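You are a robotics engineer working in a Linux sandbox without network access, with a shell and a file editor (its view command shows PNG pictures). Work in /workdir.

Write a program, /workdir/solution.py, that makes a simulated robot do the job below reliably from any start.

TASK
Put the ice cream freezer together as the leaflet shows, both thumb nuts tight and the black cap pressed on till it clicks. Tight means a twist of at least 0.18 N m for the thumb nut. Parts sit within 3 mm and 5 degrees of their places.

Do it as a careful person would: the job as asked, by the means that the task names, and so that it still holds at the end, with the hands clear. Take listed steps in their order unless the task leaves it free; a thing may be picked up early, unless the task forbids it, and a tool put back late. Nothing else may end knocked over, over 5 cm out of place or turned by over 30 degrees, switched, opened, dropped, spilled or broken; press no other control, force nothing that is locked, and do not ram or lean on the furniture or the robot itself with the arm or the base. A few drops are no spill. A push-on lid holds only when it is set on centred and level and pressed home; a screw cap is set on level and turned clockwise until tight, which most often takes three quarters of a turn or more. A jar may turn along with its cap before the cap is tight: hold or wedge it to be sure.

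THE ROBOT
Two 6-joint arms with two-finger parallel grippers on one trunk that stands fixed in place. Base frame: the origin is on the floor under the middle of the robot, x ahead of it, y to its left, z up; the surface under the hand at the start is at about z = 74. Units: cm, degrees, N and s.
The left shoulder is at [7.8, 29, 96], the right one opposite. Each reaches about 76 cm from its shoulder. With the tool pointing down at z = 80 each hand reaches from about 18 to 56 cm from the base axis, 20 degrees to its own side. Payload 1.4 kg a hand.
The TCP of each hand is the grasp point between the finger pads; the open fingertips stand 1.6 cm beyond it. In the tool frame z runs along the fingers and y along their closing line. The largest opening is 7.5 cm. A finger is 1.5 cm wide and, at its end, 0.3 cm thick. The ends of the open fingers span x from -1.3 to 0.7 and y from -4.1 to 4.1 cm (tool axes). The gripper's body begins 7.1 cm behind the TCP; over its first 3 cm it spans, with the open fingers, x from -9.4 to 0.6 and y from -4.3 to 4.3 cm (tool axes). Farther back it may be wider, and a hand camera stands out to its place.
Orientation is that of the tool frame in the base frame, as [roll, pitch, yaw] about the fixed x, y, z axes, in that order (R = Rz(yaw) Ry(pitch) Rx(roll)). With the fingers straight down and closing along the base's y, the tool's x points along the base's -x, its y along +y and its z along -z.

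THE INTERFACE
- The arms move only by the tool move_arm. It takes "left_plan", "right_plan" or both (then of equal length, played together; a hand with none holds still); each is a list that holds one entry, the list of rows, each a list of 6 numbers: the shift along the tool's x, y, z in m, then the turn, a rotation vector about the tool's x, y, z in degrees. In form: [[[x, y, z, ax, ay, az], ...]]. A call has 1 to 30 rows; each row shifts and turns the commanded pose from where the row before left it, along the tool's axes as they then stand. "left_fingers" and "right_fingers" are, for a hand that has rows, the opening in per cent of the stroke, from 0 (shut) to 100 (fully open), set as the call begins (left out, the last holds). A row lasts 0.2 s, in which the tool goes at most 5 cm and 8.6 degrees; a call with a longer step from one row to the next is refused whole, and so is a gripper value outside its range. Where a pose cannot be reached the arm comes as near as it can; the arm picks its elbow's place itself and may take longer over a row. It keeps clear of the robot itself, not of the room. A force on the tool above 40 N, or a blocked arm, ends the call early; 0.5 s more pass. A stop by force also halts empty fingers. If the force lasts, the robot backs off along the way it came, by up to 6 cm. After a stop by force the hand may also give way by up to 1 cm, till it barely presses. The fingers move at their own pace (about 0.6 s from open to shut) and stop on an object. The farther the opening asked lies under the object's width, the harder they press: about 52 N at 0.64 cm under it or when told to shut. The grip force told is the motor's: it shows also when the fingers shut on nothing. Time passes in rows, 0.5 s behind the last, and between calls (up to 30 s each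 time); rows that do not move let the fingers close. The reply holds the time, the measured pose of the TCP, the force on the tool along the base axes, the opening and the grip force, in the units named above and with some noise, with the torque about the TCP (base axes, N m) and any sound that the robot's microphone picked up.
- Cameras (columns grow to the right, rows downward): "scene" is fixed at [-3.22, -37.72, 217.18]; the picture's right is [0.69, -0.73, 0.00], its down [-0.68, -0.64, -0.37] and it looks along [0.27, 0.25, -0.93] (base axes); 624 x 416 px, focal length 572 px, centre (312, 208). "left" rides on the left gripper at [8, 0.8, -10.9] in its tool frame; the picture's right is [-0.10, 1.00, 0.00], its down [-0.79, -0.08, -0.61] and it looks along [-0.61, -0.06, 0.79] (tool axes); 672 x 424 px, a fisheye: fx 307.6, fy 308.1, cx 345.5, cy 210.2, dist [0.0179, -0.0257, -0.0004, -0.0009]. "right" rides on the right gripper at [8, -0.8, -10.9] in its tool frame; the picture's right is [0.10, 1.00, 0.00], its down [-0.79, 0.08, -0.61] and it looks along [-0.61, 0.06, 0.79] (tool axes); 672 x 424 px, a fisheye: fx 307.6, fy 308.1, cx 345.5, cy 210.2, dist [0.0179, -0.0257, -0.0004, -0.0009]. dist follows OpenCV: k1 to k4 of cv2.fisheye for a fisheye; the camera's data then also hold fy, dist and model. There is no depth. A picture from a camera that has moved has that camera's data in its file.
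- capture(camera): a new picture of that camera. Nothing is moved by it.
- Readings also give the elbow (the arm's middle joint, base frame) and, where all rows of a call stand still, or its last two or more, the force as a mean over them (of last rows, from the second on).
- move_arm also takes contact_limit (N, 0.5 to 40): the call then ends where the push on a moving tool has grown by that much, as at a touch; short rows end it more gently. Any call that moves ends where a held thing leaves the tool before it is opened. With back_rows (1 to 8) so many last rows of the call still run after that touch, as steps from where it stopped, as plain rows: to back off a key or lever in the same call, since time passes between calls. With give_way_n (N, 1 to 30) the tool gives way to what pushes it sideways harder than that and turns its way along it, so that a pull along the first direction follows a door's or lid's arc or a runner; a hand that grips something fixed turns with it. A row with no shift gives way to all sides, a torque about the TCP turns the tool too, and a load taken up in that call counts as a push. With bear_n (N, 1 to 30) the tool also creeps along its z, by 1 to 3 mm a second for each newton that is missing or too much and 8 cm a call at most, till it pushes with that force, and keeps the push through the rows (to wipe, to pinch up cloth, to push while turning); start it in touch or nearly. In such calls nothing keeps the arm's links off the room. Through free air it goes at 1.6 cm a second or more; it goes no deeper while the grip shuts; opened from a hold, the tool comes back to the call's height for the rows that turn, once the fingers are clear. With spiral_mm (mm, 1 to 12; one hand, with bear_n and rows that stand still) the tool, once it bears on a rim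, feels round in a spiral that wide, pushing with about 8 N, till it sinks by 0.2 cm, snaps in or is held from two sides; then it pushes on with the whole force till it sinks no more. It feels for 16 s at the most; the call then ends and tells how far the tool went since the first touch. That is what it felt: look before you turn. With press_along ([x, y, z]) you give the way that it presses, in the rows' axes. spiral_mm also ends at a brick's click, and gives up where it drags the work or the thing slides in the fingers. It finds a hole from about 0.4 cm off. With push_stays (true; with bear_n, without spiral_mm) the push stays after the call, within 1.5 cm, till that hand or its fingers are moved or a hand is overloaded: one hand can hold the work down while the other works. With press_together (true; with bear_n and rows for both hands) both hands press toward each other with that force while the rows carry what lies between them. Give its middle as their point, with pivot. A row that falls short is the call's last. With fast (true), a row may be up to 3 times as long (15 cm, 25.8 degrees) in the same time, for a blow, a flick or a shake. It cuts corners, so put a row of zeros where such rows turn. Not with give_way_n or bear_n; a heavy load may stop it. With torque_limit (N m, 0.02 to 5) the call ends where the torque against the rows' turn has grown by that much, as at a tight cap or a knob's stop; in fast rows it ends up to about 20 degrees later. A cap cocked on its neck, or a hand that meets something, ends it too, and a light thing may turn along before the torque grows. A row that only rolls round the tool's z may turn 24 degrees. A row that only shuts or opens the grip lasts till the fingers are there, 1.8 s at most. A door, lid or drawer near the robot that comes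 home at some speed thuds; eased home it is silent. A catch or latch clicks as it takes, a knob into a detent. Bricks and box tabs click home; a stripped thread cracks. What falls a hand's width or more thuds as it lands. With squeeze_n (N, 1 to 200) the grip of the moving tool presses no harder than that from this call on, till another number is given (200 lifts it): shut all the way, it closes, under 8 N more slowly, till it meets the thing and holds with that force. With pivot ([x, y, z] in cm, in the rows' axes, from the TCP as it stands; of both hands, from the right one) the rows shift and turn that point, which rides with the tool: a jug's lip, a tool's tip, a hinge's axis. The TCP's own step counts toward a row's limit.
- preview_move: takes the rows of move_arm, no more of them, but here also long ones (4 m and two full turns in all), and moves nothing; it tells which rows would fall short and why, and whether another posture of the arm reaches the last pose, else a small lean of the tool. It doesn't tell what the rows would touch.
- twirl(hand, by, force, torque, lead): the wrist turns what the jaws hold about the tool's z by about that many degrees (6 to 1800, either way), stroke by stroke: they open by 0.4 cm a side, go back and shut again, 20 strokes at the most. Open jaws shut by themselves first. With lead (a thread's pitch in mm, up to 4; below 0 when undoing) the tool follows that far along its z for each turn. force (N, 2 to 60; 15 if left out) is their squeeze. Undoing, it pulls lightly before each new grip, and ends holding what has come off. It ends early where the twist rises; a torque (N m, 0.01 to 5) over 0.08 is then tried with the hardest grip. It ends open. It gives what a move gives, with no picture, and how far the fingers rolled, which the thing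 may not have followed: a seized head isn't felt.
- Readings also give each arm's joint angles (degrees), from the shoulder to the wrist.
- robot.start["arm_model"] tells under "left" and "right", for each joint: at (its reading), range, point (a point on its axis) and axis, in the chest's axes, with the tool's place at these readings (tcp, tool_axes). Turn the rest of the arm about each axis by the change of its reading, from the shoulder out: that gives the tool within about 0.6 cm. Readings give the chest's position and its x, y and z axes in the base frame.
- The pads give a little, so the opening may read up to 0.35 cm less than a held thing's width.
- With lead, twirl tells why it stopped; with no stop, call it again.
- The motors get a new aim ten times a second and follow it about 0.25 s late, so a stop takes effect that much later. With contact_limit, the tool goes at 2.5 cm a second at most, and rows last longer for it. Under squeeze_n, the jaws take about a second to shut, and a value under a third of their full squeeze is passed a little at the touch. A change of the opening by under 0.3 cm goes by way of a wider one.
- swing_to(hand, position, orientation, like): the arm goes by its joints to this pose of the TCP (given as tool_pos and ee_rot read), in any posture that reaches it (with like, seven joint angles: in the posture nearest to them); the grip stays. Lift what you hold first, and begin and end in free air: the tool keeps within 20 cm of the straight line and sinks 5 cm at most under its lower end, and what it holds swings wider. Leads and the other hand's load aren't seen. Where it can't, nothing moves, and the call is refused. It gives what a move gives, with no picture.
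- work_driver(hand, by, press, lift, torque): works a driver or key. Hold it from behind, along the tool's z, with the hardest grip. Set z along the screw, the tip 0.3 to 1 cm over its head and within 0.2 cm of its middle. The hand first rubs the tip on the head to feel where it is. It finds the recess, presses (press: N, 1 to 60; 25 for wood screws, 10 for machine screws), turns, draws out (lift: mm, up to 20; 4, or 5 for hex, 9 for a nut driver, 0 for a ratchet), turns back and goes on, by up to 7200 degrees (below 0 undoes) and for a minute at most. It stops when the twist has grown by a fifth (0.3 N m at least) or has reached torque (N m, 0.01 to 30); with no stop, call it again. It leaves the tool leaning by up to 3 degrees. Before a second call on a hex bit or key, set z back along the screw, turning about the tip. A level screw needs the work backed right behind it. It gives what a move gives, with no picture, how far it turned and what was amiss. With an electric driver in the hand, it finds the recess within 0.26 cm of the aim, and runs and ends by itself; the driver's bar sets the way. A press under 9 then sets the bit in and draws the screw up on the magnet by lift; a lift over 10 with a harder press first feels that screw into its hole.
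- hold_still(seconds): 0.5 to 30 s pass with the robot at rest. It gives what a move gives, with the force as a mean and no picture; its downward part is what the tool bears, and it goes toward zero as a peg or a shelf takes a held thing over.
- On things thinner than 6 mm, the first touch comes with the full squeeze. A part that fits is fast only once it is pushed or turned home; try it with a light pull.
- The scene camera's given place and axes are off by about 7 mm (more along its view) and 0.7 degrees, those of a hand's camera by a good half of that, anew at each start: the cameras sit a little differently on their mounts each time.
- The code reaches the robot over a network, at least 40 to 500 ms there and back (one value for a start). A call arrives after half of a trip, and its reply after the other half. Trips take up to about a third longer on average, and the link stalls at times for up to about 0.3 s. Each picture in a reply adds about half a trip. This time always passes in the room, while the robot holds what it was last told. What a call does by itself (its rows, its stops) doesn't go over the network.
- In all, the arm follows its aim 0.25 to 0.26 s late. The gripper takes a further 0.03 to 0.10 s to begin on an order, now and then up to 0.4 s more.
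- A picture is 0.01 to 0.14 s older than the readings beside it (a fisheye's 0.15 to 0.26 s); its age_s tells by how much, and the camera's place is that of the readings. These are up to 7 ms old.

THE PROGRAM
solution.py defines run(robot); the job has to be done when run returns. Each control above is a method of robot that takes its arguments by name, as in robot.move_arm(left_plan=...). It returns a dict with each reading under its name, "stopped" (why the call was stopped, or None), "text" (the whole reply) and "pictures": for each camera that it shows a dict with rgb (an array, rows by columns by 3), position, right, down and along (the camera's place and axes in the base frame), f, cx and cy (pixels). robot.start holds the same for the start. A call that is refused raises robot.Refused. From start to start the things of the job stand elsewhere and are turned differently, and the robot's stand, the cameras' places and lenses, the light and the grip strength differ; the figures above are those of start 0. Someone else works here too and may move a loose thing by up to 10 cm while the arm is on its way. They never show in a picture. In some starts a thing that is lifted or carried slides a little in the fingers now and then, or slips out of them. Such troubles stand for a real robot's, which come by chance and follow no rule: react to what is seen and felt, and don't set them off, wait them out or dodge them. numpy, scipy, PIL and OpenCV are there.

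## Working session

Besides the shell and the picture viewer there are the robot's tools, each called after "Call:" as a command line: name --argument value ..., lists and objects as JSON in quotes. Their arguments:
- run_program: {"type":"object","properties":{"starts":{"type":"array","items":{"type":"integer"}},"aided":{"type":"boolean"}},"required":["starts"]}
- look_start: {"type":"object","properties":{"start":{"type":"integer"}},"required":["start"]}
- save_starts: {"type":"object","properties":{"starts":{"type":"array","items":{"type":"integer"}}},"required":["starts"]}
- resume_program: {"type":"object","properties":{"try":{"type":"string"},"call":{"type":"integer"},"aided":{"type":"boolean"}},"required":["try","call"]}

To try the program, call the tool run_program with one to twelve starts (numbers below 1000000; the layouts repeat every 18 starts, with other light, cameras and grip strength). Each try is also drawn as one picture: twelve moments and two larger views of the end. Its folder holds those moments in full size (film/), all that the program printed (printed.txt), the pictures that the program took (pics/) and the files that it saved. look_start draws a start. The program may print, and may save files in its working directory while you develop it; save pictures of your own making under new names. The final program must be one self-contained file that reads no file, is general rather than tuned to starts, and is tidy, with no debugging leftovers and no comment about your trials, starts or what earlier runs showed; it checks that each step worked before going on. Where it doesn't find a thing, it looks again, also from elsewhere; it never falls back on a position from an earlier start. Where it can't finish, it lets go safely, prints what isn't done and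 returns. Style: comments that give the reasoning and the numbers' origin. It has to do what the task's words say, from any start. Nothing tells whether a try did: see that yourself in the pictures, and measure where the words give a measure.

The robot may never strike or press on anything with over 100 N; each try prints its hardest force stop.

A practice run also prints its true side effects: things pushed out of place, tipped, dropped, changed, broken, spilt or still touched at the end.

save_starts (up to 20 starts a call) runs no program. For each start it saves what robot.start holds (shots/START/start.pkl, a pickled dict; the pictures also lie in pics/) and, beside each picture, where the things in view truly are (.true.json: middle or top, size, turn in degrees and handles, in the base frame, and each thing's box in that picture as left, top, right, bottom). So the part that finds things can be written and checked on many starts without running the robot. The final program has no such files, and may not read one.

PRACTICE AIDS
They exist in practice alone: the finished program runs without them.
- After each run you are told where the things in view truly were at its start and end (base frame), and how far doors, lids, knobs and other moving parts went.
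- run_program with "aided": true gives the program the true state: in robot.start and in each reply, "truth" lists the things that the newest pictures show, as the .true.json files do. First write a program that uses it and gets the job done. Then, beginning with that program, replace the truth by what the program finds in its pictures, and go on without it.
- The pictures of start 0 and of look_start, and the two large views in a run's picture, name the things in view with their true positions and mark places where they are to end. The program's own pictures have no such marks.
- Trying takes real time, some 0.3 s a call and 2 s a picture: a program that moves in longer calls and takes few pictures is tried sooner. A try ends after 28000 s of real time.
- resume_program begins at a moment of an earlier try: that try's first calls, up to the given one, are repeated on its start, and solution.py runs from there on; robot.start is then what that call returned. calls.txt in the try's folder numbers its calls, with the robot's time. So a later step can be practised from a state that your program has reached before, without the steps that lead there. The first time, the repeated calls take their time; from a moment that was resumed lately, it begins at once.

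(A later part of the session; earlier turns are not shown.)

```bash
cd /workdir && ls && wc -l src/*.py && cat b.sh mk.sh && cat src/geom.py src/vis.py
```

```text
__pycache__
b.sh
brief.sh
crop.py
dbg.sh
dev.py
ed.py
kin0.py
last.sh
mk.sh
mont.py
o000_left.jpg
o000_right.jpg
off.py
old
pics
reach.py
rp.py
runs
sheet.py
shots
solution.py
src
stack.py
start0
t1.py
t10.py
t11.py
t12.py
t13.py
t14.py
t15.py
t16.py
t17.py
t18.py
t19.py
t2.py
t20.py
t21.py
t22.py
t23.py
t24.py
t25.py
t26.py
t27.py
t28.py
t29.py
t3.py
t30.py
t31.py
t32.py
t33.py
t34.py
t35.py
t36.py
t37.py
t4.py
t40.py
t41.py
t42.py
t43.py
t44.py
t45.py
t5.py
t6.py
t7.py
t8.py
t9.py
v
v.png
z.py
   246 src/arm.py
    40 src/ba.py
    90 src/belief.py
    67 src/devbase.py
    52 src/e1.py
    47 src/e10.py
    33 src/e11.py
    21 src/e12.py
    29 src/e13.py
    34 src/e14.py
    54 src/e2.py
    30 src/e3.py
     9 src/e4.py
    17 src/e5.py
    15 src/e6.py
    12 src/e7.py
    16 src/e8.py
    16 src/e9.py
    37 src/ecommon.py
    22 src/errfit.py
    42 src/exp_base.py
    81 src/find.py
   156 src/geom.py
   569 src/job.py
   107 src/kinds.py
     5 src/m1.py
    50 src/parts.py
   286 src/plan.py
    80 src/search.py
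    54 src/shapes0.py
    29 src/shapes1.py
    28 src/shapes2.py
   313 src/vis.py
   191 src/vis0.py
  2878 total
./mk.sh geom vis belief parts search arm kinds find plan job devbase ecommon $1
#!/bin/bash
cd /workdir; for n in "$@"; do cat src/$n.py; echo; echo; done > solution.py; python3 -m py_compile solution.py
from collections import namedtuple
from copy import copy
from functools import cache, cached_property, partial

import cv2
import numpy as np
from scipy.spatial import ConvexHull, cKDTree
from scipy.spatial.transform import Rotation

X, Y, Z = np.eye(3)


def unit(v):
    return v / np.maximum(np.linalg.norm(v, axis=-1, keepdims=True), 1e-12)


def rot(vector):
    """Rotation matrix of a rotation vector in degrees."""
    return cv2.Rodrigues(np.radians(np.asarray(vector, float)))[0]


def rotvec(R):
    return Rotation.from_matrix(R[:3, :3]).as_rotvec(degrees=True)


def pose(p=(0, 0, 0), R=None):
    T = np.eye(4)
    T[:3, 3] = p
    if R is not None:
        T[:3, :3] = R
    return T


def inv(T):
    return pose(-T[:3, :3].T @ T[:3, 3], T[:3, :3].T)


def apply(T, points):
    return np.asarray(points, float) @ T[:3, :3].T + T[:3, 3]


def shifted(T, by):
    return pose(by) @ T


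def turned(T, vector, about):
    R = rot(vector)
    return pose(about - R @ about, R) @ T


def upright(p, yaw=0.0):
    return pose(p, rot(Z * yaw))


def yaw_of(T):
    return np.degrees(np.arctan2(T[1, 0], T[0, 0]))


def tilt_of(T):
    return np.degrees(np.arccos(np.clip(T[2, 2], -1, 1)))


def wrap(angle, period=360.0):
    return (angle + period / 2) % period - period / 2


def heading(yaw):
    return np.array([np.cos(np.radians(yaw)), np.sin(np.radians(yaw)), 0.0])


def between(A, B, t):
    """The pose a share t of the way from A to B."""
    return pose(A[:3, 3] + t * (B[:3, 3] - A[:3, 3]), A[:3, :3] @ rot(t * rotvec(inv(A) @ B)))


def gap(A, B):
    """Distance (cm) and angle (degrees) between two poses."""
    return np.linalg.norm(A[:3, 3] - B[:3, 3]), np.linalg.norm(rotvec(inv(A) @ B))


def hand_down(yaw=0.0, lean=0.0, roll=0.0):
    """Tool axes with the fingers down and the camera behind them as seen along yaw; then the
    fingers lean forward by lean, and the hand rolls about them by roll."""
    return rot(Z * yaw) @ np.diag([-1.0, 1, -1]) @ rot(-Y * lean) @ rot(Z * roll)


class Chain:
    """Kinematics of one arm, from the robot's own arm model. Joint angles are in degrees."""

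    def __init__(self, model, chest):
        used = [0, 1, 3, 4, 5, 6]  # the third entry of the model is no joint on this arm
        self.used = used
        self.points = np.array(model['point'])[used] + chest
        self.axes = unit(np.array(model['axis'])[used])
        self.at = np.array(model['at'])[used]
        self.tool = pose(np.array(model['tcp']) + chest, Rotation.from_matrix(np.array(model['tool_axes']).T).as_matrix())
        self.low, self.high = np.array(model['range'])[used].T
        # Restate the model in the posture with the upper arm upright and the fingers down.
        rest = np.array([0.0, 0, 90, 90, 90, 0])
        self.tool, self.points, self.axes = self.links(rest)
        self.axes, self.at = np.round(self.axes), rest
        self.tool[:3, :3] = np.round(self.tool[:3, :3])
        self.base = self.points[0]
        self.points[:, 1] = self.tool[1, 3] = self.base[1]
        self.wrist = apply(inv(self.tool), [self.points[5, 0], self.base[1], self.points[4, 2]])

    def links(self, q):
        """Tool pose, and a point and the direction of each joint's axis."""
        M, points, axes = np.eye(4), [], []
        for p, a, angle in zip(self.points, self.axes, q - self.at):
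            points.append(apply(M, p))
            axes.append(M[:3, :3] @ a)
            M = M @ turned(np.eye(4), a * angle, p)
        return M @ self.tool, np.array(points), np.array(axes)

    def forward(self, q):
        return self.links(q)[0]

    def inverse(self, T):
        """Joint angles (elbow up) for one tool pose or many; not a number beyond the arm's length."""
        x, y, z = np.moveaxis(T[..., :3, :3] @ self.wrist + T[..., :3, 3] - self.base, -1, 0)
        swing = np.arctan2(y, x)
        R, c, s = T[..., :3, :3] @ self.tool[:3, :3].T, np.cos(swing)[..., None], np.sin(swing)[..., None]
        ahead, across = c * R[..., 0, :] + s * R[..., 1, :], c * R[..., 1, :] - s * R[..., 0, :]
        pitch, side = np.arctan2(ahead[..., 2], R[..., 2, 2]), -np.arcsin(np.clip(across[..., 2], -1, 1))
        roll = np.arctan2(across[..., 0], across[..., 1])
        shoulder, elbow, knuckle, cross = (self.points[[1, 2, 3, 4]] - self.base)[:, [0, 2]]
        drop = knuckle[1] - cross[1]
        out, up = np.hypot(x, y) + drop * np.sin(pitch) - shoulder[0], z + drop * np.cos(pitch) - shoulder[1]
        upper, fore, d = np.linalg.norm(elbow - shoulder), np.linalg.norm(knuckle - elbow), np.hypot(out, up)
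        d = np.where((abs(upper - fore) < d) & (d < upper + fore), d, np.nan)
        lift = np.arctan2(out, up) - np.arccos((upper**2 + d**2 - fore**2) / (2 * upper * d))
        bend = np.arccos((d**2 - upper**2 - fore**2) / (2 * upper * fore)) - np.arctan2(*(knuckle - elbow))
        turns = [swing * self.axes[0, 2], lift, bend, pitch - lift - bend, side * self.axes[4, 0], roll * self.axes[5, 2]]
        return self.at + np.degrees(np.stack(turns, axis=-1))


def adjoint(T):
    """Restates a small motion (shift in cm, turn in rad) from the axes of T in those that T is given in."""
    A = np.zeros((6, 6))
    A[:3, :3] = A[3:, 3:] = T[:3, :3]
    A[:3, 3:] = np.cross(T[:3, 3], T[:3, :3].T).T
    return A


def nudge(motion):
    return pose(motion[:3], rot(np.degrees(motion[3:])))


def motion_of(T):
    return np.r_[T[:3, 3], np.radians(rotvec(T))]


def doubt(shift, turn):
    """Standard deviations of a pose, from cm and degrees (each one number or three)."""
    return np.r_[np.ones(3) * shift, np.radians(np.ones(3) * turn)]
def lathe(profile, sides=24, phase=0.0, at=(0, 0, 0)):
    """A turned piece. profile: (radius, height, material of the band that starts here), going
    out along the bottom, up the outside and in along the top."""
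    ring = np.array([heading(phase + 360 * i / sides) for i in range(sides)])
    points = np.vstack([r * ring + h * Z for r, h, _ in profile]) + at
    faces, paints = [], []
    for j, (r, _, paint) in enumerate(profile[:-1]):
        for i in range(sides):
            a, b = j * sides + i, j * sides + (i + 1) % sides
            for face, wide in (((a, b, b + sides), r), ((a, b + sides, a + sides), profile[j + 1][0])):
                if wide > 0:
                    faces.append(face)
                    paints.append(paint)
    return points, np.array(faces), paints


def solid(points, paint):
    """The convex piece round these points."""
    points = np.asarray(points, float)
    hull = ConvexHull(points)
    faces = hull.simplices
    a, b, c = points[faces].transpose(1, 0, 2)
    inward = np.sum(np.cross(b - a, c - a) * hull.equations[:, :3], axis=1) < 0
    faces[inward] = faces[inward, ::-1]
    return points, faces, [paint] * len(faces)


def loft(sections, paint):
    """The piece that runs through these cross-sections of four corners each."""
    points, faces = np.vstack(sections), []
    quads = [(3, 2, 1, 0), tuple(range(len(points) - 4, len(points)))]
    quads += [(j + i, j + (i + 1) % 4, j + 4 + (i + 1) % 4, j + 4 + i) for j in range(0, len(points) - 4, 4) for i in range(4)]
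    for a, b, c, d in quads:
        hollow = np.cross(points[b] - points[a], points[c] - points[a]) @ (points[d] - points[a]) > 0
        faces += [(a, b, d), (b, c, d)] if hollow else [(a, b, c), (a, c, d)]
    return points, np.array(faces), [paint] * len(faces)


def block(xs, ys, zs, paint):
    return solid([(x, y, z) for x in xs for y in ys for z in zs], paint)


def placed(piece, T):
    return apply(T, piece[0]), piece[1], piece[2]


class Mesh:
    """A thing's surface as triangles, with the edges that a picture can show."""

    def __init__(self, *pieces):
        starts = np.cumsum([0] + [len(p[0]) for p in pieces])
        self.points = np.vstack([p[0] for p in pieces])
        self.faces = np.vstack([p[1] + s for p, s in zip(pieces, starts)])
        self.paints = np.array([paint for p in pieces for paint in p[2]])
        self.middle = (self.points.min(axis=0) + self.points.max(axis=0)) / 2
        self.half = self.points.max(axis=0) - self.middle
        self.radius = np.linalg.norm(self.points - self.middle, axis=1).max()
        a, b, c = self.points[self.faces].transpose(1, 0, 2)
        self.normals = unit(np.cross(b - a, c - a))
        owner = {(f[i], f[(i + 1) % 3]): n for n, f in enumerate(self.faces.tolist()) for i in range(3)}
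        edges = np.array([(u, v, n, owner.get((v, u), n)) for (u, v), n in owner.items() if u < v or (v, u) not in owner])
        bend = np.sum(self.normals[edges[:, 2]] * self.normals[edges[:, 3]], axis=1)
        border = self.paints[edges[:, 2]] != self.paints[edges[:, 3]]
        keep = (bend < 0.9995) | border
        self.ends, self.sides = edges[keep, :2], edges[keep, 2:]
        # Bends under 35 degrees are shaded smoothly and show only as outlines.
        self.border, self.crease = border[keep], bend[keep] < 0.82

    def dots(self, spacing):
        """Points all over the surface, about spacing apart."""
        found = []
        for corners in self.points[self.faces]:
            n = int(np.linalg.norm(corners - np.roll(corners, 1, axis=0), axis=1).max() / spacing * 1.3) + 1
            i, j = np.triu_indices(n + 1)
            found.append(np.c_[i, j - i, n - j] / n @ corners)
        found = np.vstack([self.points, *found])
        return found[np.unique(np.round(found / spacing), axis=0, return_index=True)[1]]

    @cached_property
    def tree(self):
        return cKDTree(self.dots(0.3))

    @cached_property
    def spots(self):
        """Some points spread evenly over the surface, and the material at each."""
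        a, b, c = self.points[self.faces].transpose(1, 0, 2)
        areas = np.cumsum(np.linalg.norm(np.cross(b - a, c - a), axis=1))
        faces = np.searchsorted(areas, np.linspace(0, areas[-1], 162)[1:-1])
        shares = np.random.default_rng(0).dirichlet([1, 1, 1], len(faces))
        return np.einsum('ni,nij->nj', shares, self.points[self.faces[faces]]), self.paints[faces]

    @cached_property
    def cloud(self):
        return self.dots(0.9)


class View:
    """A picture with its lens. Points are given in the camera's axes (right, down, along)."""

    def __init__(self, picture):
        self.rgb = picture['rgb']
        self.size = np.array(self.rgb.shape[1::-1])
        axes = np.array([picture['right'], picture['down'], picture['along']]).T
        self.pose = pose(picture['position'], Rotation.from_matrix(axes).as_matrix())
        self.focal = np.array([picture['f'], picture.get('fy', picture['f'])])
        self.centre = np.array([picture['cx'], picture['cy']])
        self.bend = picture.get('dist')
        self.maps = {}
        self.tone = cv2.GaussianBlur(self.rgb.astype(np.float32), (0, 0), 0.7)
        self.free = np.ones(self.rgb.shape[:2], np.uint8)
        if self.bend is not None:
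            v, u = np.indices(self.free.shape)
            self.free[np.hypot(u - self.centre[0], v - self.centre[1]) > 328] = 0  # the fisheye's black corners

    def spread(self, angle):
        return angle * (1 + sum(k * angle ** (2 * i + 2) for i, k in enumerate(self.bend)))

    def project(self, P):
        if self.bend is None:
            return P[..., :2] / np.maximum(P[..., 2:], 1e-3) * self.focal + self.centre
        r = np.maximum(np.linalg.norm(P[..., :2], axis=-1, keepdims=True), 1e-9)
        return P[..., :2] / r * self.spread(np.minimum(np.arctan2(r, P[..., 2:]), 1.45)) * self.focal + self.centre

    def rays(self, pixels):
        u = (np.asarray(pixels, float) - self.centre) / self.focal
        if self.bend is None:
            return unit(np.concatenate([u, np.ones_like(u[..., :1])], axis=-1))
        r = np.maximum(np.linalg.norm(u, axis=-1, keepdims=True), 1e-9)
        angles = np.linspace(0, 1.45, 300)
        angle = np.interp(r, self.spread(angles), angles)
        return np.concatenate([u / r * np.sin(angle), np.cos(angle)], axis=-1)

    def usable(self, pixels):
        u = np.round(pixels).astype(int)
        inside = np.all((u >= 2) & (u < self.size - 2), axis=-1)
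        u = np.clip(u, 0, self.size - 1)
        return inside & (self.free[u[..., 1], u[..., 0]] > 0)


def sample(image, pixels):
    flat = pixels.reshape(len(pixels), -1, 2).astype(np.float32)
    values = cv2.remap(image, flat[..., 0], flat[..., 1], cv2.INTER_LINEAR, borderMode=cv2.BORDER_REPLICATE)
    return values.reshape(pixels.shape[:-1] + image.shape[2:])


def first_hit(rays, bodies):
    """Distance along each ray from the camera to the nearest of the bodies (mesh, pose in the camera)."""
    depth = np.full(len(rays), np.inf)
    rays = rays.astype(np.float32)
    for mesh, T in bodies:
        a, b, c = apply(T, mesh.points)[mesh.faces].astype(np.float32).transpose(1, 0, 2)
        n = np.cross(b - a, c - a)
        height = np.sum(n * a, axis=1)
        a, b, c, n, height = (v[height < 0] for v in (a, b, c, n, height))
        inside = (rays @ np.cross(a, b).T <= 0) & (rays @ np.cross(b, c).T <= 0) & (rays @ np.cross(c, a).T <= 0)
        i, j = np.nonzero(inside)
        np.minimum.at(depth, i, height[j] / np.minimum(np.sum(rays[i] * n[j], axis=1), -1e-12))
    return depth


def shadow(view, mesh, T):
    """The pixels that a mesh at T (in the camera) covers."""
    corners = apply(T, mesh.points)[mesh.faces]
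    corners = corners[(np.sum((mesh.normals @ T[:3, :3].T) * corners[:, 0], axis=1) < 0) & (corners[..., 2].max(axis=1) > 0)]
    shares = np.linspace(0, 0.8, 5)[:, None]  # a fisheye bends straight edges
    rims = corners[:, :, None] * (1 - shares) + np.roll(corners, -1, axis=1)[:, :, None] * shares
    mask = np.zeros(view.rgb.shape[:2], np.uint8)
    for rim in np.round(view.project(rims.reshape(-1, 15, 3)) * 4).astype(np.int32):
        cv2.fillPoly(mask, [rim], 1, shift=2)
    return mask


class Outline:
    """Points along those edges of a mesh that a view shows, with the mesh at T in the camera."""

    def __init__(self, view, mesh, T, others=(), spacing=3.0):
        P = apply(T, mesh.points)
        facing = np.sum((mesh.normals @ T[:3, :3].T) * P[mesh.faces[:, 0]], axis=1) < 0
        one, two = facing[mesh.sides].T
        shown = np.nonzero((one != two) | ((one | two) & (mesh.border | mesh.crease)))[0]
        a, b = view.project(P[mesh.ends[shown].T])
        length = np.minimum(np.linalg.norm(b - a, axis=1), 400) + 1e-6
        run = np.cumsum(length)
        marks = np.arange(spacing / 2, run[-1], spacing)
        k = np.searchsorted(run, marks)
        share, edge = ((run[k] - marks) / length[k])[:, None], shown[k]
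        u, v = mesh.ends[edge].T
        Q = P[u] * share + P[v] * (1 - share)
        pixels = view.project(Q)
        along = unit(view.project(Q + 0.01 * unit(P[v] - P[u])) - pixels)
        distance = np.linalg.norm(Q, axis=1) - 0.12
        whole = np.nonzero(first_hit(unit(Q), [(mesh, T)]) > distance)[0]
        keep = whole[view.usable(pixels[whole]) & (first_hit(unit(Q[whole]), others) > distance[whole])]
        self.share = len(keep) / max(1, len(whole))  # of the outline, neither hidden nor out of the picture
        self.points = (mesh.points[u] * share + mesh.points[v] * (1 - share))[keep]
        self.pixels, self.normals = pixels[keep], along[keep] @ [[0, 1], [-1, 0]]
        self.strong = ((one != two) | mesh.border)[edge[keep]]

    def match(self, view, reach):
        """For each point the offset (px, along its normal) of the edge that the picture shows
        within reach, and a weight that is 0 where it shows none."""
        if not len(self.pixels):
            return np.zeros(0), np.zeros(0)
        steps = np.arange(-reach - 1.5, reach + 1.51, 0.5)
        across = self.pixels[:, None] + steps[None, :, None] * self.normals[:, None]
        along = self.normals[:, None] @ [[0, 1], [-1, 0]]
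        tone = sum(sample(view.tone, across + s * along) for s in (-1.2, 0, 1.2)) / 3
        slope = np.linalg.norm(tone[:, 2:] - tone[:, :-2], axis=2) * view.usable(across[:, 1:-1])
        left, mid, right, steps = slope[:, :-2], slope[:, 1:-1], slope[:, 2:], steps[2:-2]
        contrast = mid / (tone[:, 2:-2].mean(axis=2) + 25)
        merit = (mid >= left) * (mid > right) * (left > 0) * (right > 0) * np.sqrt(np.minimum(contrast, 0.25)) * np.exp(-(steps / reach) ** 2)
        i, j = np.arange(len(merit)), merit.argmax(axis=1)
        left, mid, right = left[i, j], mid[i, j], right[i, j]
        offset = steps[j] + 0.25 * np.clip((left - right) / np.minimum(left + right - 2 * mid, -1e-6), -1, 1)
        # The picture's gamma shifts an edge toward its darker side: by 0.3 px at full contrast.
        before, at, after = (sample(view.tone, self.pixels + self.normals * (offset[:, None] + s)).mean(axis=1) for s in (-1.5, 0, 1.5))
        offset += 0.3 * np.clip((after - before) / (at + 25), -1, 1)
        return offset, (merit[i, j] > 0) * np.clip((contrast[i, j] - 0.02) / 0.08, 0, 1)


def edge_maps(view, spread):
    """For eight directions, how clearly an edge across that direction lies within spread px."""
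    if spread not in view.maps:
        gx, gy = (cv2.Sobel(view.tone, cv2.CV_32F, a, 1 - a, scale=0.125) for a in (1, 0))
        xx, xy, yy = ((a * b).sum(axis=2) for a, b in ((gx, gx), (gx, gy), (gy, gy)))
        contrast = np.sqrt(xx + yy) / (view.tone.mean(axis=2) + 25)
        ridge = contrast > 0.9 * cv2.blur(contrast, (5, 5)) + 0.008  # soft shadows have no ridge
        strength = np.clip((contrast - 0.02) / 0.08, 0, 1) * ridge * view.free
        angle = np.arctan2(2 * xy, xx - yy)
        disc = cv2.getStructuringElement(cv2.MORPH_ELLIPSE, (2 * spread + 1,) * 2)
        maps = [strength * np.clip(3.5 * np.cos(angle - k * np.pi / 4) - 2.4, 0, 1) for k in range(8)]
        view.maps[spread] = np.array([cv2.GaussianBlur(cv2.dilate(m.astype(np.float32), disc), (0, 0), 0.4 + 0.6 * spread) for m in maps])
    return view.maps[spread]


def edge_scores(view, pixels, normals, spread):
    """How well each set of outline points (last axes: point, xy) lies on the picture's edges."""
    kind = np.round(np.arctan2(normals[..., 1], normals[..., 0]) * 8 / np.pi).astype(int) % 8
    at = np.clip(np.round(pixels).astype(int), 0, view.size - 1)
    return edge_maps(view, spread)[kind, at[..., 1], at[..., 0]].mean(axis=-1)


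def best_start(view, T, outline, S):
    """Tries the outline at every shift in the picture that the covariance S allows, and with each of
    the two likeliest changes of its shape. Gives the best as a motion, and the px still in doubt."""
    some = slice(None, None, 1 + len(outline.pixels) // 150)
    root = np.linalg.cholesky(S)
    rates = pixel_rates(view, T, outline)[some] @ root
    mean = rates.mean(axis=0)
    sway = mean @ mean.T + 0.3 * np.eye(2)
    to_shift = mean.T @ np.linalg.inv(sway)
    still = np.eye(6) - to_shift @ mean
    sizes, ways = np.linalg.svd((rates @ still).reshape(-1, 6) / np.sqrt(len(rates)), full_matrices=False)[1:]
    blur = np.sqrt(np.trace(sway))
    if blur < 1.6 and sizes[0] < 1:
        return np.zeros(6), 0
    spread = 1 if blur < 5 else 2
    reach = np.minimum(3 * np.sqrt(np.diag(sway)) + 1, 80) // spread
    shifts = spread * np.stack(np.meshgrid(*(np.arange(-r, r + 1) for r in reach)), axis=-1).reshape(-1, 2)
    steps = [np.linspace(-2.4, 2.4, 2 * min(n, 4) + 1) if n else [0] for n in (0.8 * sizes[:2]).astype(int)]
    best = (-np.inf, None)
    for a in steps[0]:
        for b in steps[1]:
            change = still @ (a * ways[0] + b * ways[1])
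            pixels = view.project(apply(T @ nudge(root @ change), outline.points[some]))
            motions = change + shifts @ to_shift.T
            scores = edge_scores(view, pixels + shifts[:, None], outline.normals[some], spread) - 0.008 * np.sum(motions**2, axis=1)
            if scores.max() > best[0]:
                best = scores.max(), motions[scores.argmax()]
    return root @ best[1], np.linalg.norm(np.r_[np.minimum(sizes[:2], 1.5), sizes[2:]]) + spread / 2


def pixel_rates(view, T, outline):
    """How far each point of the outline moves in the picture per unit of a small motion of its mesh."""
    moved = [view.project(apply(T @ nudge(1e-4 * m), outline.points)) for m in np.eye(6)]
    return np.stack([(m - outline.pixels) / 1e-4 for m in moved], axis=-1)


class Fit:
    """Lays a mesh on a picture's edges, starting from the pose T (in the camera) whose error has
    the covariance S. Gives the motion from T, its information, and how well the picture agrees."""

    def __init__(self, view, mesh, T, S, others=(), rims_only=False):
        self.motion, self.information, self.support, self.surprise, self.count = np.zeros(6), np.zeros((6, 6)), 0.0, 0.0, 0
        self.outline = outline = Outline(view, mesh, T, others)
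        self.share = outline.share
        if len(outline.pixels) < 10:
            return
        self.count = len(outline.pixels)
        self.motion, rest = best_start(view, T, outline, S)
        reaches = [r for r in (9, 7, 5, 4) if r < 2.5 * rest + 1] + [3, 2, 2]
        prior = np.linalg.inv(S)
        for reach in reaches:
            now = T @ nudge(self.motion)
            self.outline = outline = Outline(view, mesh, now, others)
            self.count, self.share = len(outline.pixels), outline.share
            if self.count < 10:
                return
            offset, clear = outline.match(view, reach)
            A = np.einsum('ni,nij->nj', outline.normals, pixel_rates(view, now, outline))
            # An edge is found to about 0.3 px, but neighbours share their errors (shading, bevels,
            # the model's own), so that a long outline is worth no more than some 25 points.
            scale = max(0.6, reach / 3.5)
            worth = clear * np.where(outline.strong, 1, 0.5 * (not rims_only)) / (1 + self.count / 25) / (0.5 * scale) ** 2
            step = np.zeros(6)
            for _ in range(5):
                weight = worth / (1 + ((offset - A @ step) / scale) ** 2)
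                self.information = A.T @ (A * weight[:, None])
                step = np.linalg.solve(self.information + prior, A.T @ (weight * offset) - prior @ self.motion)
            self.motion = motion_of(nudge(self.motion) @ nudge(step))
        self.agrees = np.minimum(2 * clear, 1) * (np.abs(offset - A @ step) < 1.1)
        self.support = np.average(self.agrees, weights=np.where(outline.strong, 1, 1e-3 if rims_only else 0.3))
        self.surprise = np.sqrt(self.motion @ prior @ self.motion)
```

```bash
cd /workdir && cat src/belief.py src/parts.py src/search.py
```

```text
class Belief:
    """One Kalman filter over the arms' errors, the cameras' mounts and the parts' poses. It keeps
    what they have in common, so that a part seen beside the pail is known well against the pail
    even while both are known poorly in the room."""

    def __init__(self):
        self.P, self.members = np.zeros((0, 0)), []

    def claim(self, member, spread):
        n = len(self.P)
        self.P = np.pad(self.P, (0, len(spread)))
        self.P[n:, n:] = np.diag(np.square(spread))
        self.members.append(member)
        return slice(n, len(self.P))

    def loosen(self, slot, spread, axes=None):
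        root = np.diag(spread) if axes is None else adjoint(axes) * spread
        self.P[slot, slot] += root @ root.T

    def forget(self, slot, spread):
        self.P[slot], self.P[:, slot] = 0, 0
        self.loosen(slot, spread)

    def saved(self):
        return self.P.copy(), [dict(vars(member)) for member in self.members]

    def restore(self, saved):
        self.P = saved[0].copy()
        for member, state in zip(self.members, saved[1]):
            vars(member).update(state)

    def against(self, thing, other):
        """Rates of the thing's motion (in its own axes) as seen from the other, or from the room."""
        return adjoint(inv(thing.pose())) @ (thing.rates() - (other.rates() if other else 0))

    def covariance(self, H):
        return H @ self.P @ H.T + 1e-9 * np.eye(len(H))

    def settle(self, H, motion, information):
        """Takes in a finding that moved the best guess of H x by motion, with that information."""
        S, PH = self.covariance(H), self.P @ H.T
        change = PH @ np.linalg.solve(S, motion)
        self.P -= PH @ np.linalg.solve(np.eye(len(H)) + information @ S, information) @ PH.T
        self.P = (self.P + self.P.T) / 2
        for member in self.members:
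            member.absorb(change[member.slot])

    def measure(self, H, value, spread):
        S, noise = self.covariance(H), np.diag(np.square(spread))
        self.settle(H, S @ np.linalg.solve(S + noise, value), np.linalg.inv(noise))


class Thing:
    """Something with an estimated pose on its holder: an arm, another thing, or (None) the room."""

    def __init__(self, belief, name, mesh, holder=None, local=np.eye(4), spread=np.zeros(6)):
        self.belief, self.name, self.mesh, self.holder, self.local = belief, name, mesh, holder, local
        self.slot = belief.claim(self, spread)

    def pose(self):
        return self.holder.pose() @ self.local if self.holder else self.local

    def rates(self):
        """Its motion in the room's axes per unit of each of the filter's unknowns."""
        J = self.holder.rates() if self.holder else np.zeros((6, len(self.belief.P)))
        J[:, self.slot] += adjoint(self.pose())
        return J

    def absorb(self, change):
        self.local = self.local @ nudge(change)

    def put(self, holder, local, spread):
        """Starts afresh from this pose."""
        self.holder, self.local = holder, local
        self.belief.forget(self.slot, spread)

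    def pass_to(self, holder):
        """From now on it moves with this holder."""
        A = np.eye(len(self.belief.P))
        A[self.slot] = self.belief.against(self, holder)
        self.belief.P = A @ self.belief.P @ A.T
        self.holder, self.local = holder, inv(holder.pose()) @ self.pose() if holder else self.pose()

    def loosen(self, spread, axes=None):
        """It may have moved by spread, in its own axes or in these (given in the room's)."""
        self.belief.loosen(self.slot, spread, None if axes is None else inv(self.pose()) @ axes)

    def expect(self, other, T, spread):
        """Takes in that it lies at the pose T (room axes) against the other, within spread."""
        self.belief.measure(self.belief.against(self, other), motion_of(inv(self.pose()) @ T), spread)
TABLE = 74.0


def mark(radius, height, paint, sides=16, phase=0.0, at=(0, 0, 0)):
    """The mouth of a hole in a level face."""
    return lathe([(radius + 0.03, height + 0.003, paint), (radius, height + 0.003, 'hole'), (0, height + 0.003, 'hole')], sides, phase, at)


def around(pieces, count):
    return [placed(piece, upright((0, 0, 0), 360 * i / count)) for i in range(count) for piece in pieces]


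# The parts, measured from close pictures. Each has its origin under its axis and z up.
FLOOR, RIM, EAR, STUD, STUD_TOP = 1.2, 13.0, 14.3, 9.9, 15.9
PAIL = Mesh(
    lathe([(0, 0, 'green'), (7.6, 0, 'green'), (7.75, 1.92, 'hoop'), (7.82, 2.82, 'green'), (8.37, 9.96, 'hoop'),
           (8.44, 10.87, 'green'), (8.61, RIM, 'green'), (7.7, RIM, 'green'), (6.77, FLOOR, 'wood'), (0, FLOOR, 'wood')], 16),
    lathe([(5, FLOOR, 'iron'), (5, 2.3, 'iron'), (4.08, 2.3, 'iron'), (4.08, FLOOR, 'iron')], 32),
    *around([solid([(x, y, z) for y in (-1.3, 1.3) for x, z in ((8.3, EAR), (11.3, EAR), (11.3, 13.48), (8.27, 9.47))], 'iron'),
             lathe([(0.28, EAR, 'tin'), (0.28, 15.82, 'tin'), (0.2, STUD_TOP, 'tin'), (0, STUD_TOP, 'tin')], 12, at=(STUD, 0, 0))], 2))
CANISTER = Mesh(lathe([(0, 0, 'mirror'), (4, 0, 'mirror'), (4, 11.19, 'mirror'), (3.7, 11.19, 'tin'), (3.7, 0.4, 'tin'), (0, 0.4, 'tin')], 40))
DASHER = Mesh(
    lathe([(0, 0.1, 'iron'), (0.5, 0.1, 'iron'), (0.5, 13.65, 'iron'), (0, 13.65, 'iron')], 16),
    block((-0.345, 0.345), (-0.345, 0.345), (13.65, 14.83), 'iron'),
    lathe([(0.27, 14.83, 'iron'), (0.27, 15.68, 'iron'), (0.17, 15.8, 'iron'), (0, 15.8, 'iron')], 12),
    *around([block((2.62, 3.47), (-0.275, 0.275), (0.9, 9.26), 'wood'), block((0.3, 3.4), (-0.225, 0.225), (0, 0.88), 'iron'),
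             block((0.3, 2.62), (-0.16, 0.16), (4.38, 5.08), 'iron'), block((0.3, 2.62), (-0.16, 0.16), (8.39, 9.09), 'iron')], 4))
LID = Mesh(lathe([(0, 0, 'tin'), (3.6, 0, 'tin'), (3.6, 0.58, 'tin'), (4.26, 0.58, 'tin'), (4.26, 0.84, 'tin'), (1.6, 0.84, 'tin'),
                  (1.6, 2.3, 'tin'), (0.57, 2.3, 'hole'), (0, 2.3, 'hole')], 40))
BRIDGE = Mesh(block((-11.28, 11.28), (-1.51, 1.51), (0, 0.76), 'red'), mark(0.59, 0.76, 'red'),
              *around([mark(0.38, 0.76, 'red', at=(STUD, 0, 0)), block((-7, 7), (1.45, 1.51), (0.76, 0.86), 'red')], 2))
REST = Mesh(block((-7, 7), (-0.6, 0.6), (0, 0.5), 'wood'), *around([block((6, 7), (-2.5, 2.5), (0, 1.2), 'wood')], 2))
CRANK = Mesh(
    block((-1.1, 1.1), (-1.1, 1.1), (0, 1.2), 'red'), mark(0.555, 1.2, 'red', 4, 45), block((1.1, 6.73), (-0.66, 0.66), (0.04, 0.63), 'red'),
    lathe([(0.57, 0.63, 'wood'), (0.81, 2, 'wood'), (1.085, 3.35, 'wood'), (0.95, 4.6, 'wood'), (0.77, 4.92, 'wood'), (0, 4.92, 'wood')], 20, at=(5.79, 0, 0)))
NUT = Mesh(lathe([(0, 0, 'hole'), (0.36, 0, 'brass'), (0.85, 0, 'brass'), (0.85, 0.4, 'brass'), (1.4, 0.4, 'brass'), (1.4, 1.49, 'brass'),
                  (0.32, 1.49, 'hole'), (0, 1.49, 'hole')], 12))
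CAP = Mesh(lathe([(0, 0, 'black'), (0.94, 0, 'black'), (0.935, 1.1, 'black'), (0.85, 1.5, 'black'), (0.42, 1.78, 'black'), (0, 1.8, 'black')]))


def finger_pieces(width, tip=1.25):
    """The two fingers at this opening, in tool axes: cross-sections measured from the hand's camera."""
    sections = ((-7.2, 0.3, 2.42, -9.2, 1), (-5.4, 0.3, 2.42, -6.4, 1), (-1.42, 0.08, 0.75, -2.9, 0.65), (tip, 0, 0.27, -0.58, 0.27))
    return [loft([[(x, side * (width / 2 + y), z) for x, y in ((0.655, inner), (0.655, outer), (back, back_outer), (back, inner))[::side]]
                  for z, inner, outer, back, back_outer in sections], 'black') for side in (-1, 1)]


PALM = block((-9.4, 0.7), (-5, 5), (-11, -6.6), 'black')
WRIST = [lathe([(0, -24, 'black'), (3.3, -24, 'black'), (3.3, -11, 'black'), (0, -11, 'black')], 8, at=(-4.4, 0, 0)),
         block((6.8, 10.4), (-2.2, 2.2), (-13.4, -9.9), 'black'), block((-1.5, 7), (-1.2, 1.2), (-12.6, -11.2), 'black')]
# Colours against the table's, as bounds on log(red / green), log(blue / green) and log(brightness).
PAINTS = {
    'red': ((0.38, 3), (-0.45, 0.5), (-2.4, 0)), 'green': ((-2, -0.17), (-0.6, 0.05), (-2.6, 0)),
    'brass': ((0.05, 0.42), (-1.6, -0.4), (-1.8, 0.2)), 'wood': ((0.08, 0.45), (-0.6, -0.1), (-1.7, 0.1)),
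    'black': ((-0.14, 0.14), (-0.12, 0.22), (-3, -0.8)), 'iron': ((-0.1, 0.1), (-0.08, 0.2), (-1.7, -0.4)),
    'tin': ((-0.12, 0.08), (0.035, 0.35), (-1.8, 0.6)), 'table': ((-0.07, 0.06), (-0.07, 0.16), (-0.8, 0.8))}
REACH = np.stack(np.meshgrid(np.arange(17, 80), np.arange(-52, 72), TABLE), axis=-1)[:, :, 0]  # the table within the arms' reach, by cm


def colour_features(view):
    L = np.log(view.tone + 6)
    return np.dstack([L[..., 0] - L[..., 1], L[..., 2] - L[..., 1], L.mean(axis=2)])


def table_colour(view):
    """The median over the table's middle, which is mostly bare."""
    pixels = view.project(apply(inv(view.camera.pose()), REACH[17:-17, 6:-20].reshape(-1, 3)))
    return np.median(sample(colour_features(view), pixels[view.usable(pixels)]), axis=0)


def paint_map(view, paint):
    """How well each pixel has that colour, from 0 to 1."""
    if paint not in view.maps:
        low, high = np.array(PAINTS[paint], np.float32).T
        f = colour_features(view) - view.table
        inside = np.minimum(f - low, high - f) / np.float32([0.05, 0.05, 0.2])
        view.maps[paint] = np.clip(0.5 + inside.min(axis=2), 0, 1).astype(np.float32) * view.free
    return view.maps[paint]


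def sightings(view, kind, rests, known, near, radius):
    """Where the picture may show a part of this kind lying in one of the rests, as (score, pose). Wherever
    its colour shows, the part is tried at every shift and yaw, and scored by how well its outline lies on
    edges and its faces have their colours. known: bodies in the camera that are accounted for."""
    mesh, C, found = kind.mesh, inv(view.camera.pose()), []
    key = paint_map(view, kind.paint).copy()
    for body in known:
        key[cv2.dilate(shadow(view, *body), np.ones((3, 3), np.uint8)) > 0] = 0
    tile = int(1.5 + 0.8 * mesh.radius)
    count = int(np.ceil(tile / np.clip(mesh.radius / 12, 0.25, 0.8)))
    step = tile / count
    shifts = np.stack(np.meshgrid(*[(np.arange(count) - (count - 1) / 2) * step] * 2, 0), axis=-1).reshape(-1, 3)
    spots, paints = mesh.spots
    fine, places = cv2.resize(REACH, None, fx=3, fy=3), REACH[::tile, ::tile]
    pixels = view.project(apply(C, fine))
    bare, shown = (cv2.GaussianBlur(np.float32(m * view.usable(pixels)), (0, 0), 9 + 2 * mesh.radius)[1::3 * tile, 1::3 * tile]
                   for m in (sample(paint_map(view, 'table'), pixels), 1))
    likely_places = (bare > 0.25 * shown) & (np.linalg.norm((places - near)[..., :2], axis=-1) < radius)
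    for rest in rests:
        # The colour's share round each place, seen at the height where the part has it.
        height = apply(rest, spots[paints == kind.paint])[:, 2].mean() - TABLE
        pixels = view.project(apply(C, fine + Z * height))
        share = cv2.GaussianBlur(sample(key, pixels) * view.usable(pixels), (0, 0), 1.4 * mesh.radius)
        share = cv2.dilate(share, np.ones((3 * tile, 3 * tile)))[1::3 * tile, 1::3 * tile]
        for place in places[likely_places & (share > 0.05)]:
            spread = int(np.clip(round(0.55 * step * view.focal[0] / np.linalg.norm(apply(C, place))), 1, 4))
            moves, best = (shifts @ C[:3, :3].T)[:, None], (0.2, None)
            for yaw in kind.yaws(rest, 1.8 * step):
                T = upright([*place[:2], 0], yaw) @ rest
                skin = apply(C @ T, spots)
                shown = first_hit(unit(skin), [(mesh, C @ T), *known]) > np.linalg.norm(skin, axis=1) - 0.05
                shown &= view.usable(view.project(skin)) & np.isin(paints, list(PAINTS))
                if np.sum(shown & (paints == kind.paint)) < 4:
                    continue
                colours = np.hstack([sample(key if paint == kind.paint else paint_map(view, paint), view.project(skin[shown & (paints == paint)] + moves))
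                                     for paint in set(paints[shown])]).mean(axis=1)
                likely = np.nonzero(colours > 0.35)[0]
                outline = len(likely) and Outline(view, mesh, C @ T, known, spacing=max(2.5, 1.8 * spread))
                if outline and outline.strong.sum() >= 8:
                    pixels = view.project(apply(C @ T, outline.points[outline.strong]) + moves[likely])
                    scores = edge_scores(view, pixels, outline.normals[outline.strong], spread) * np.sqrt(colours[likely])
                    if scores.max() > best[0]:
                        best = scores.max(), shifted(T, shifts[likely[scores.argmax()]])
            if best[1] is not None:
                found.append(best)
    apart = []
    for score, T in sorted(found, key=lambda f: -f[0]):
        if all(gap(T, U)[0] > 0.6 * mesh.radius or abs(T[2, 2] - U[2, 2]) > 0.5 for _, U in apart):
            apart.append((score, T))
    return apart[:4]
```

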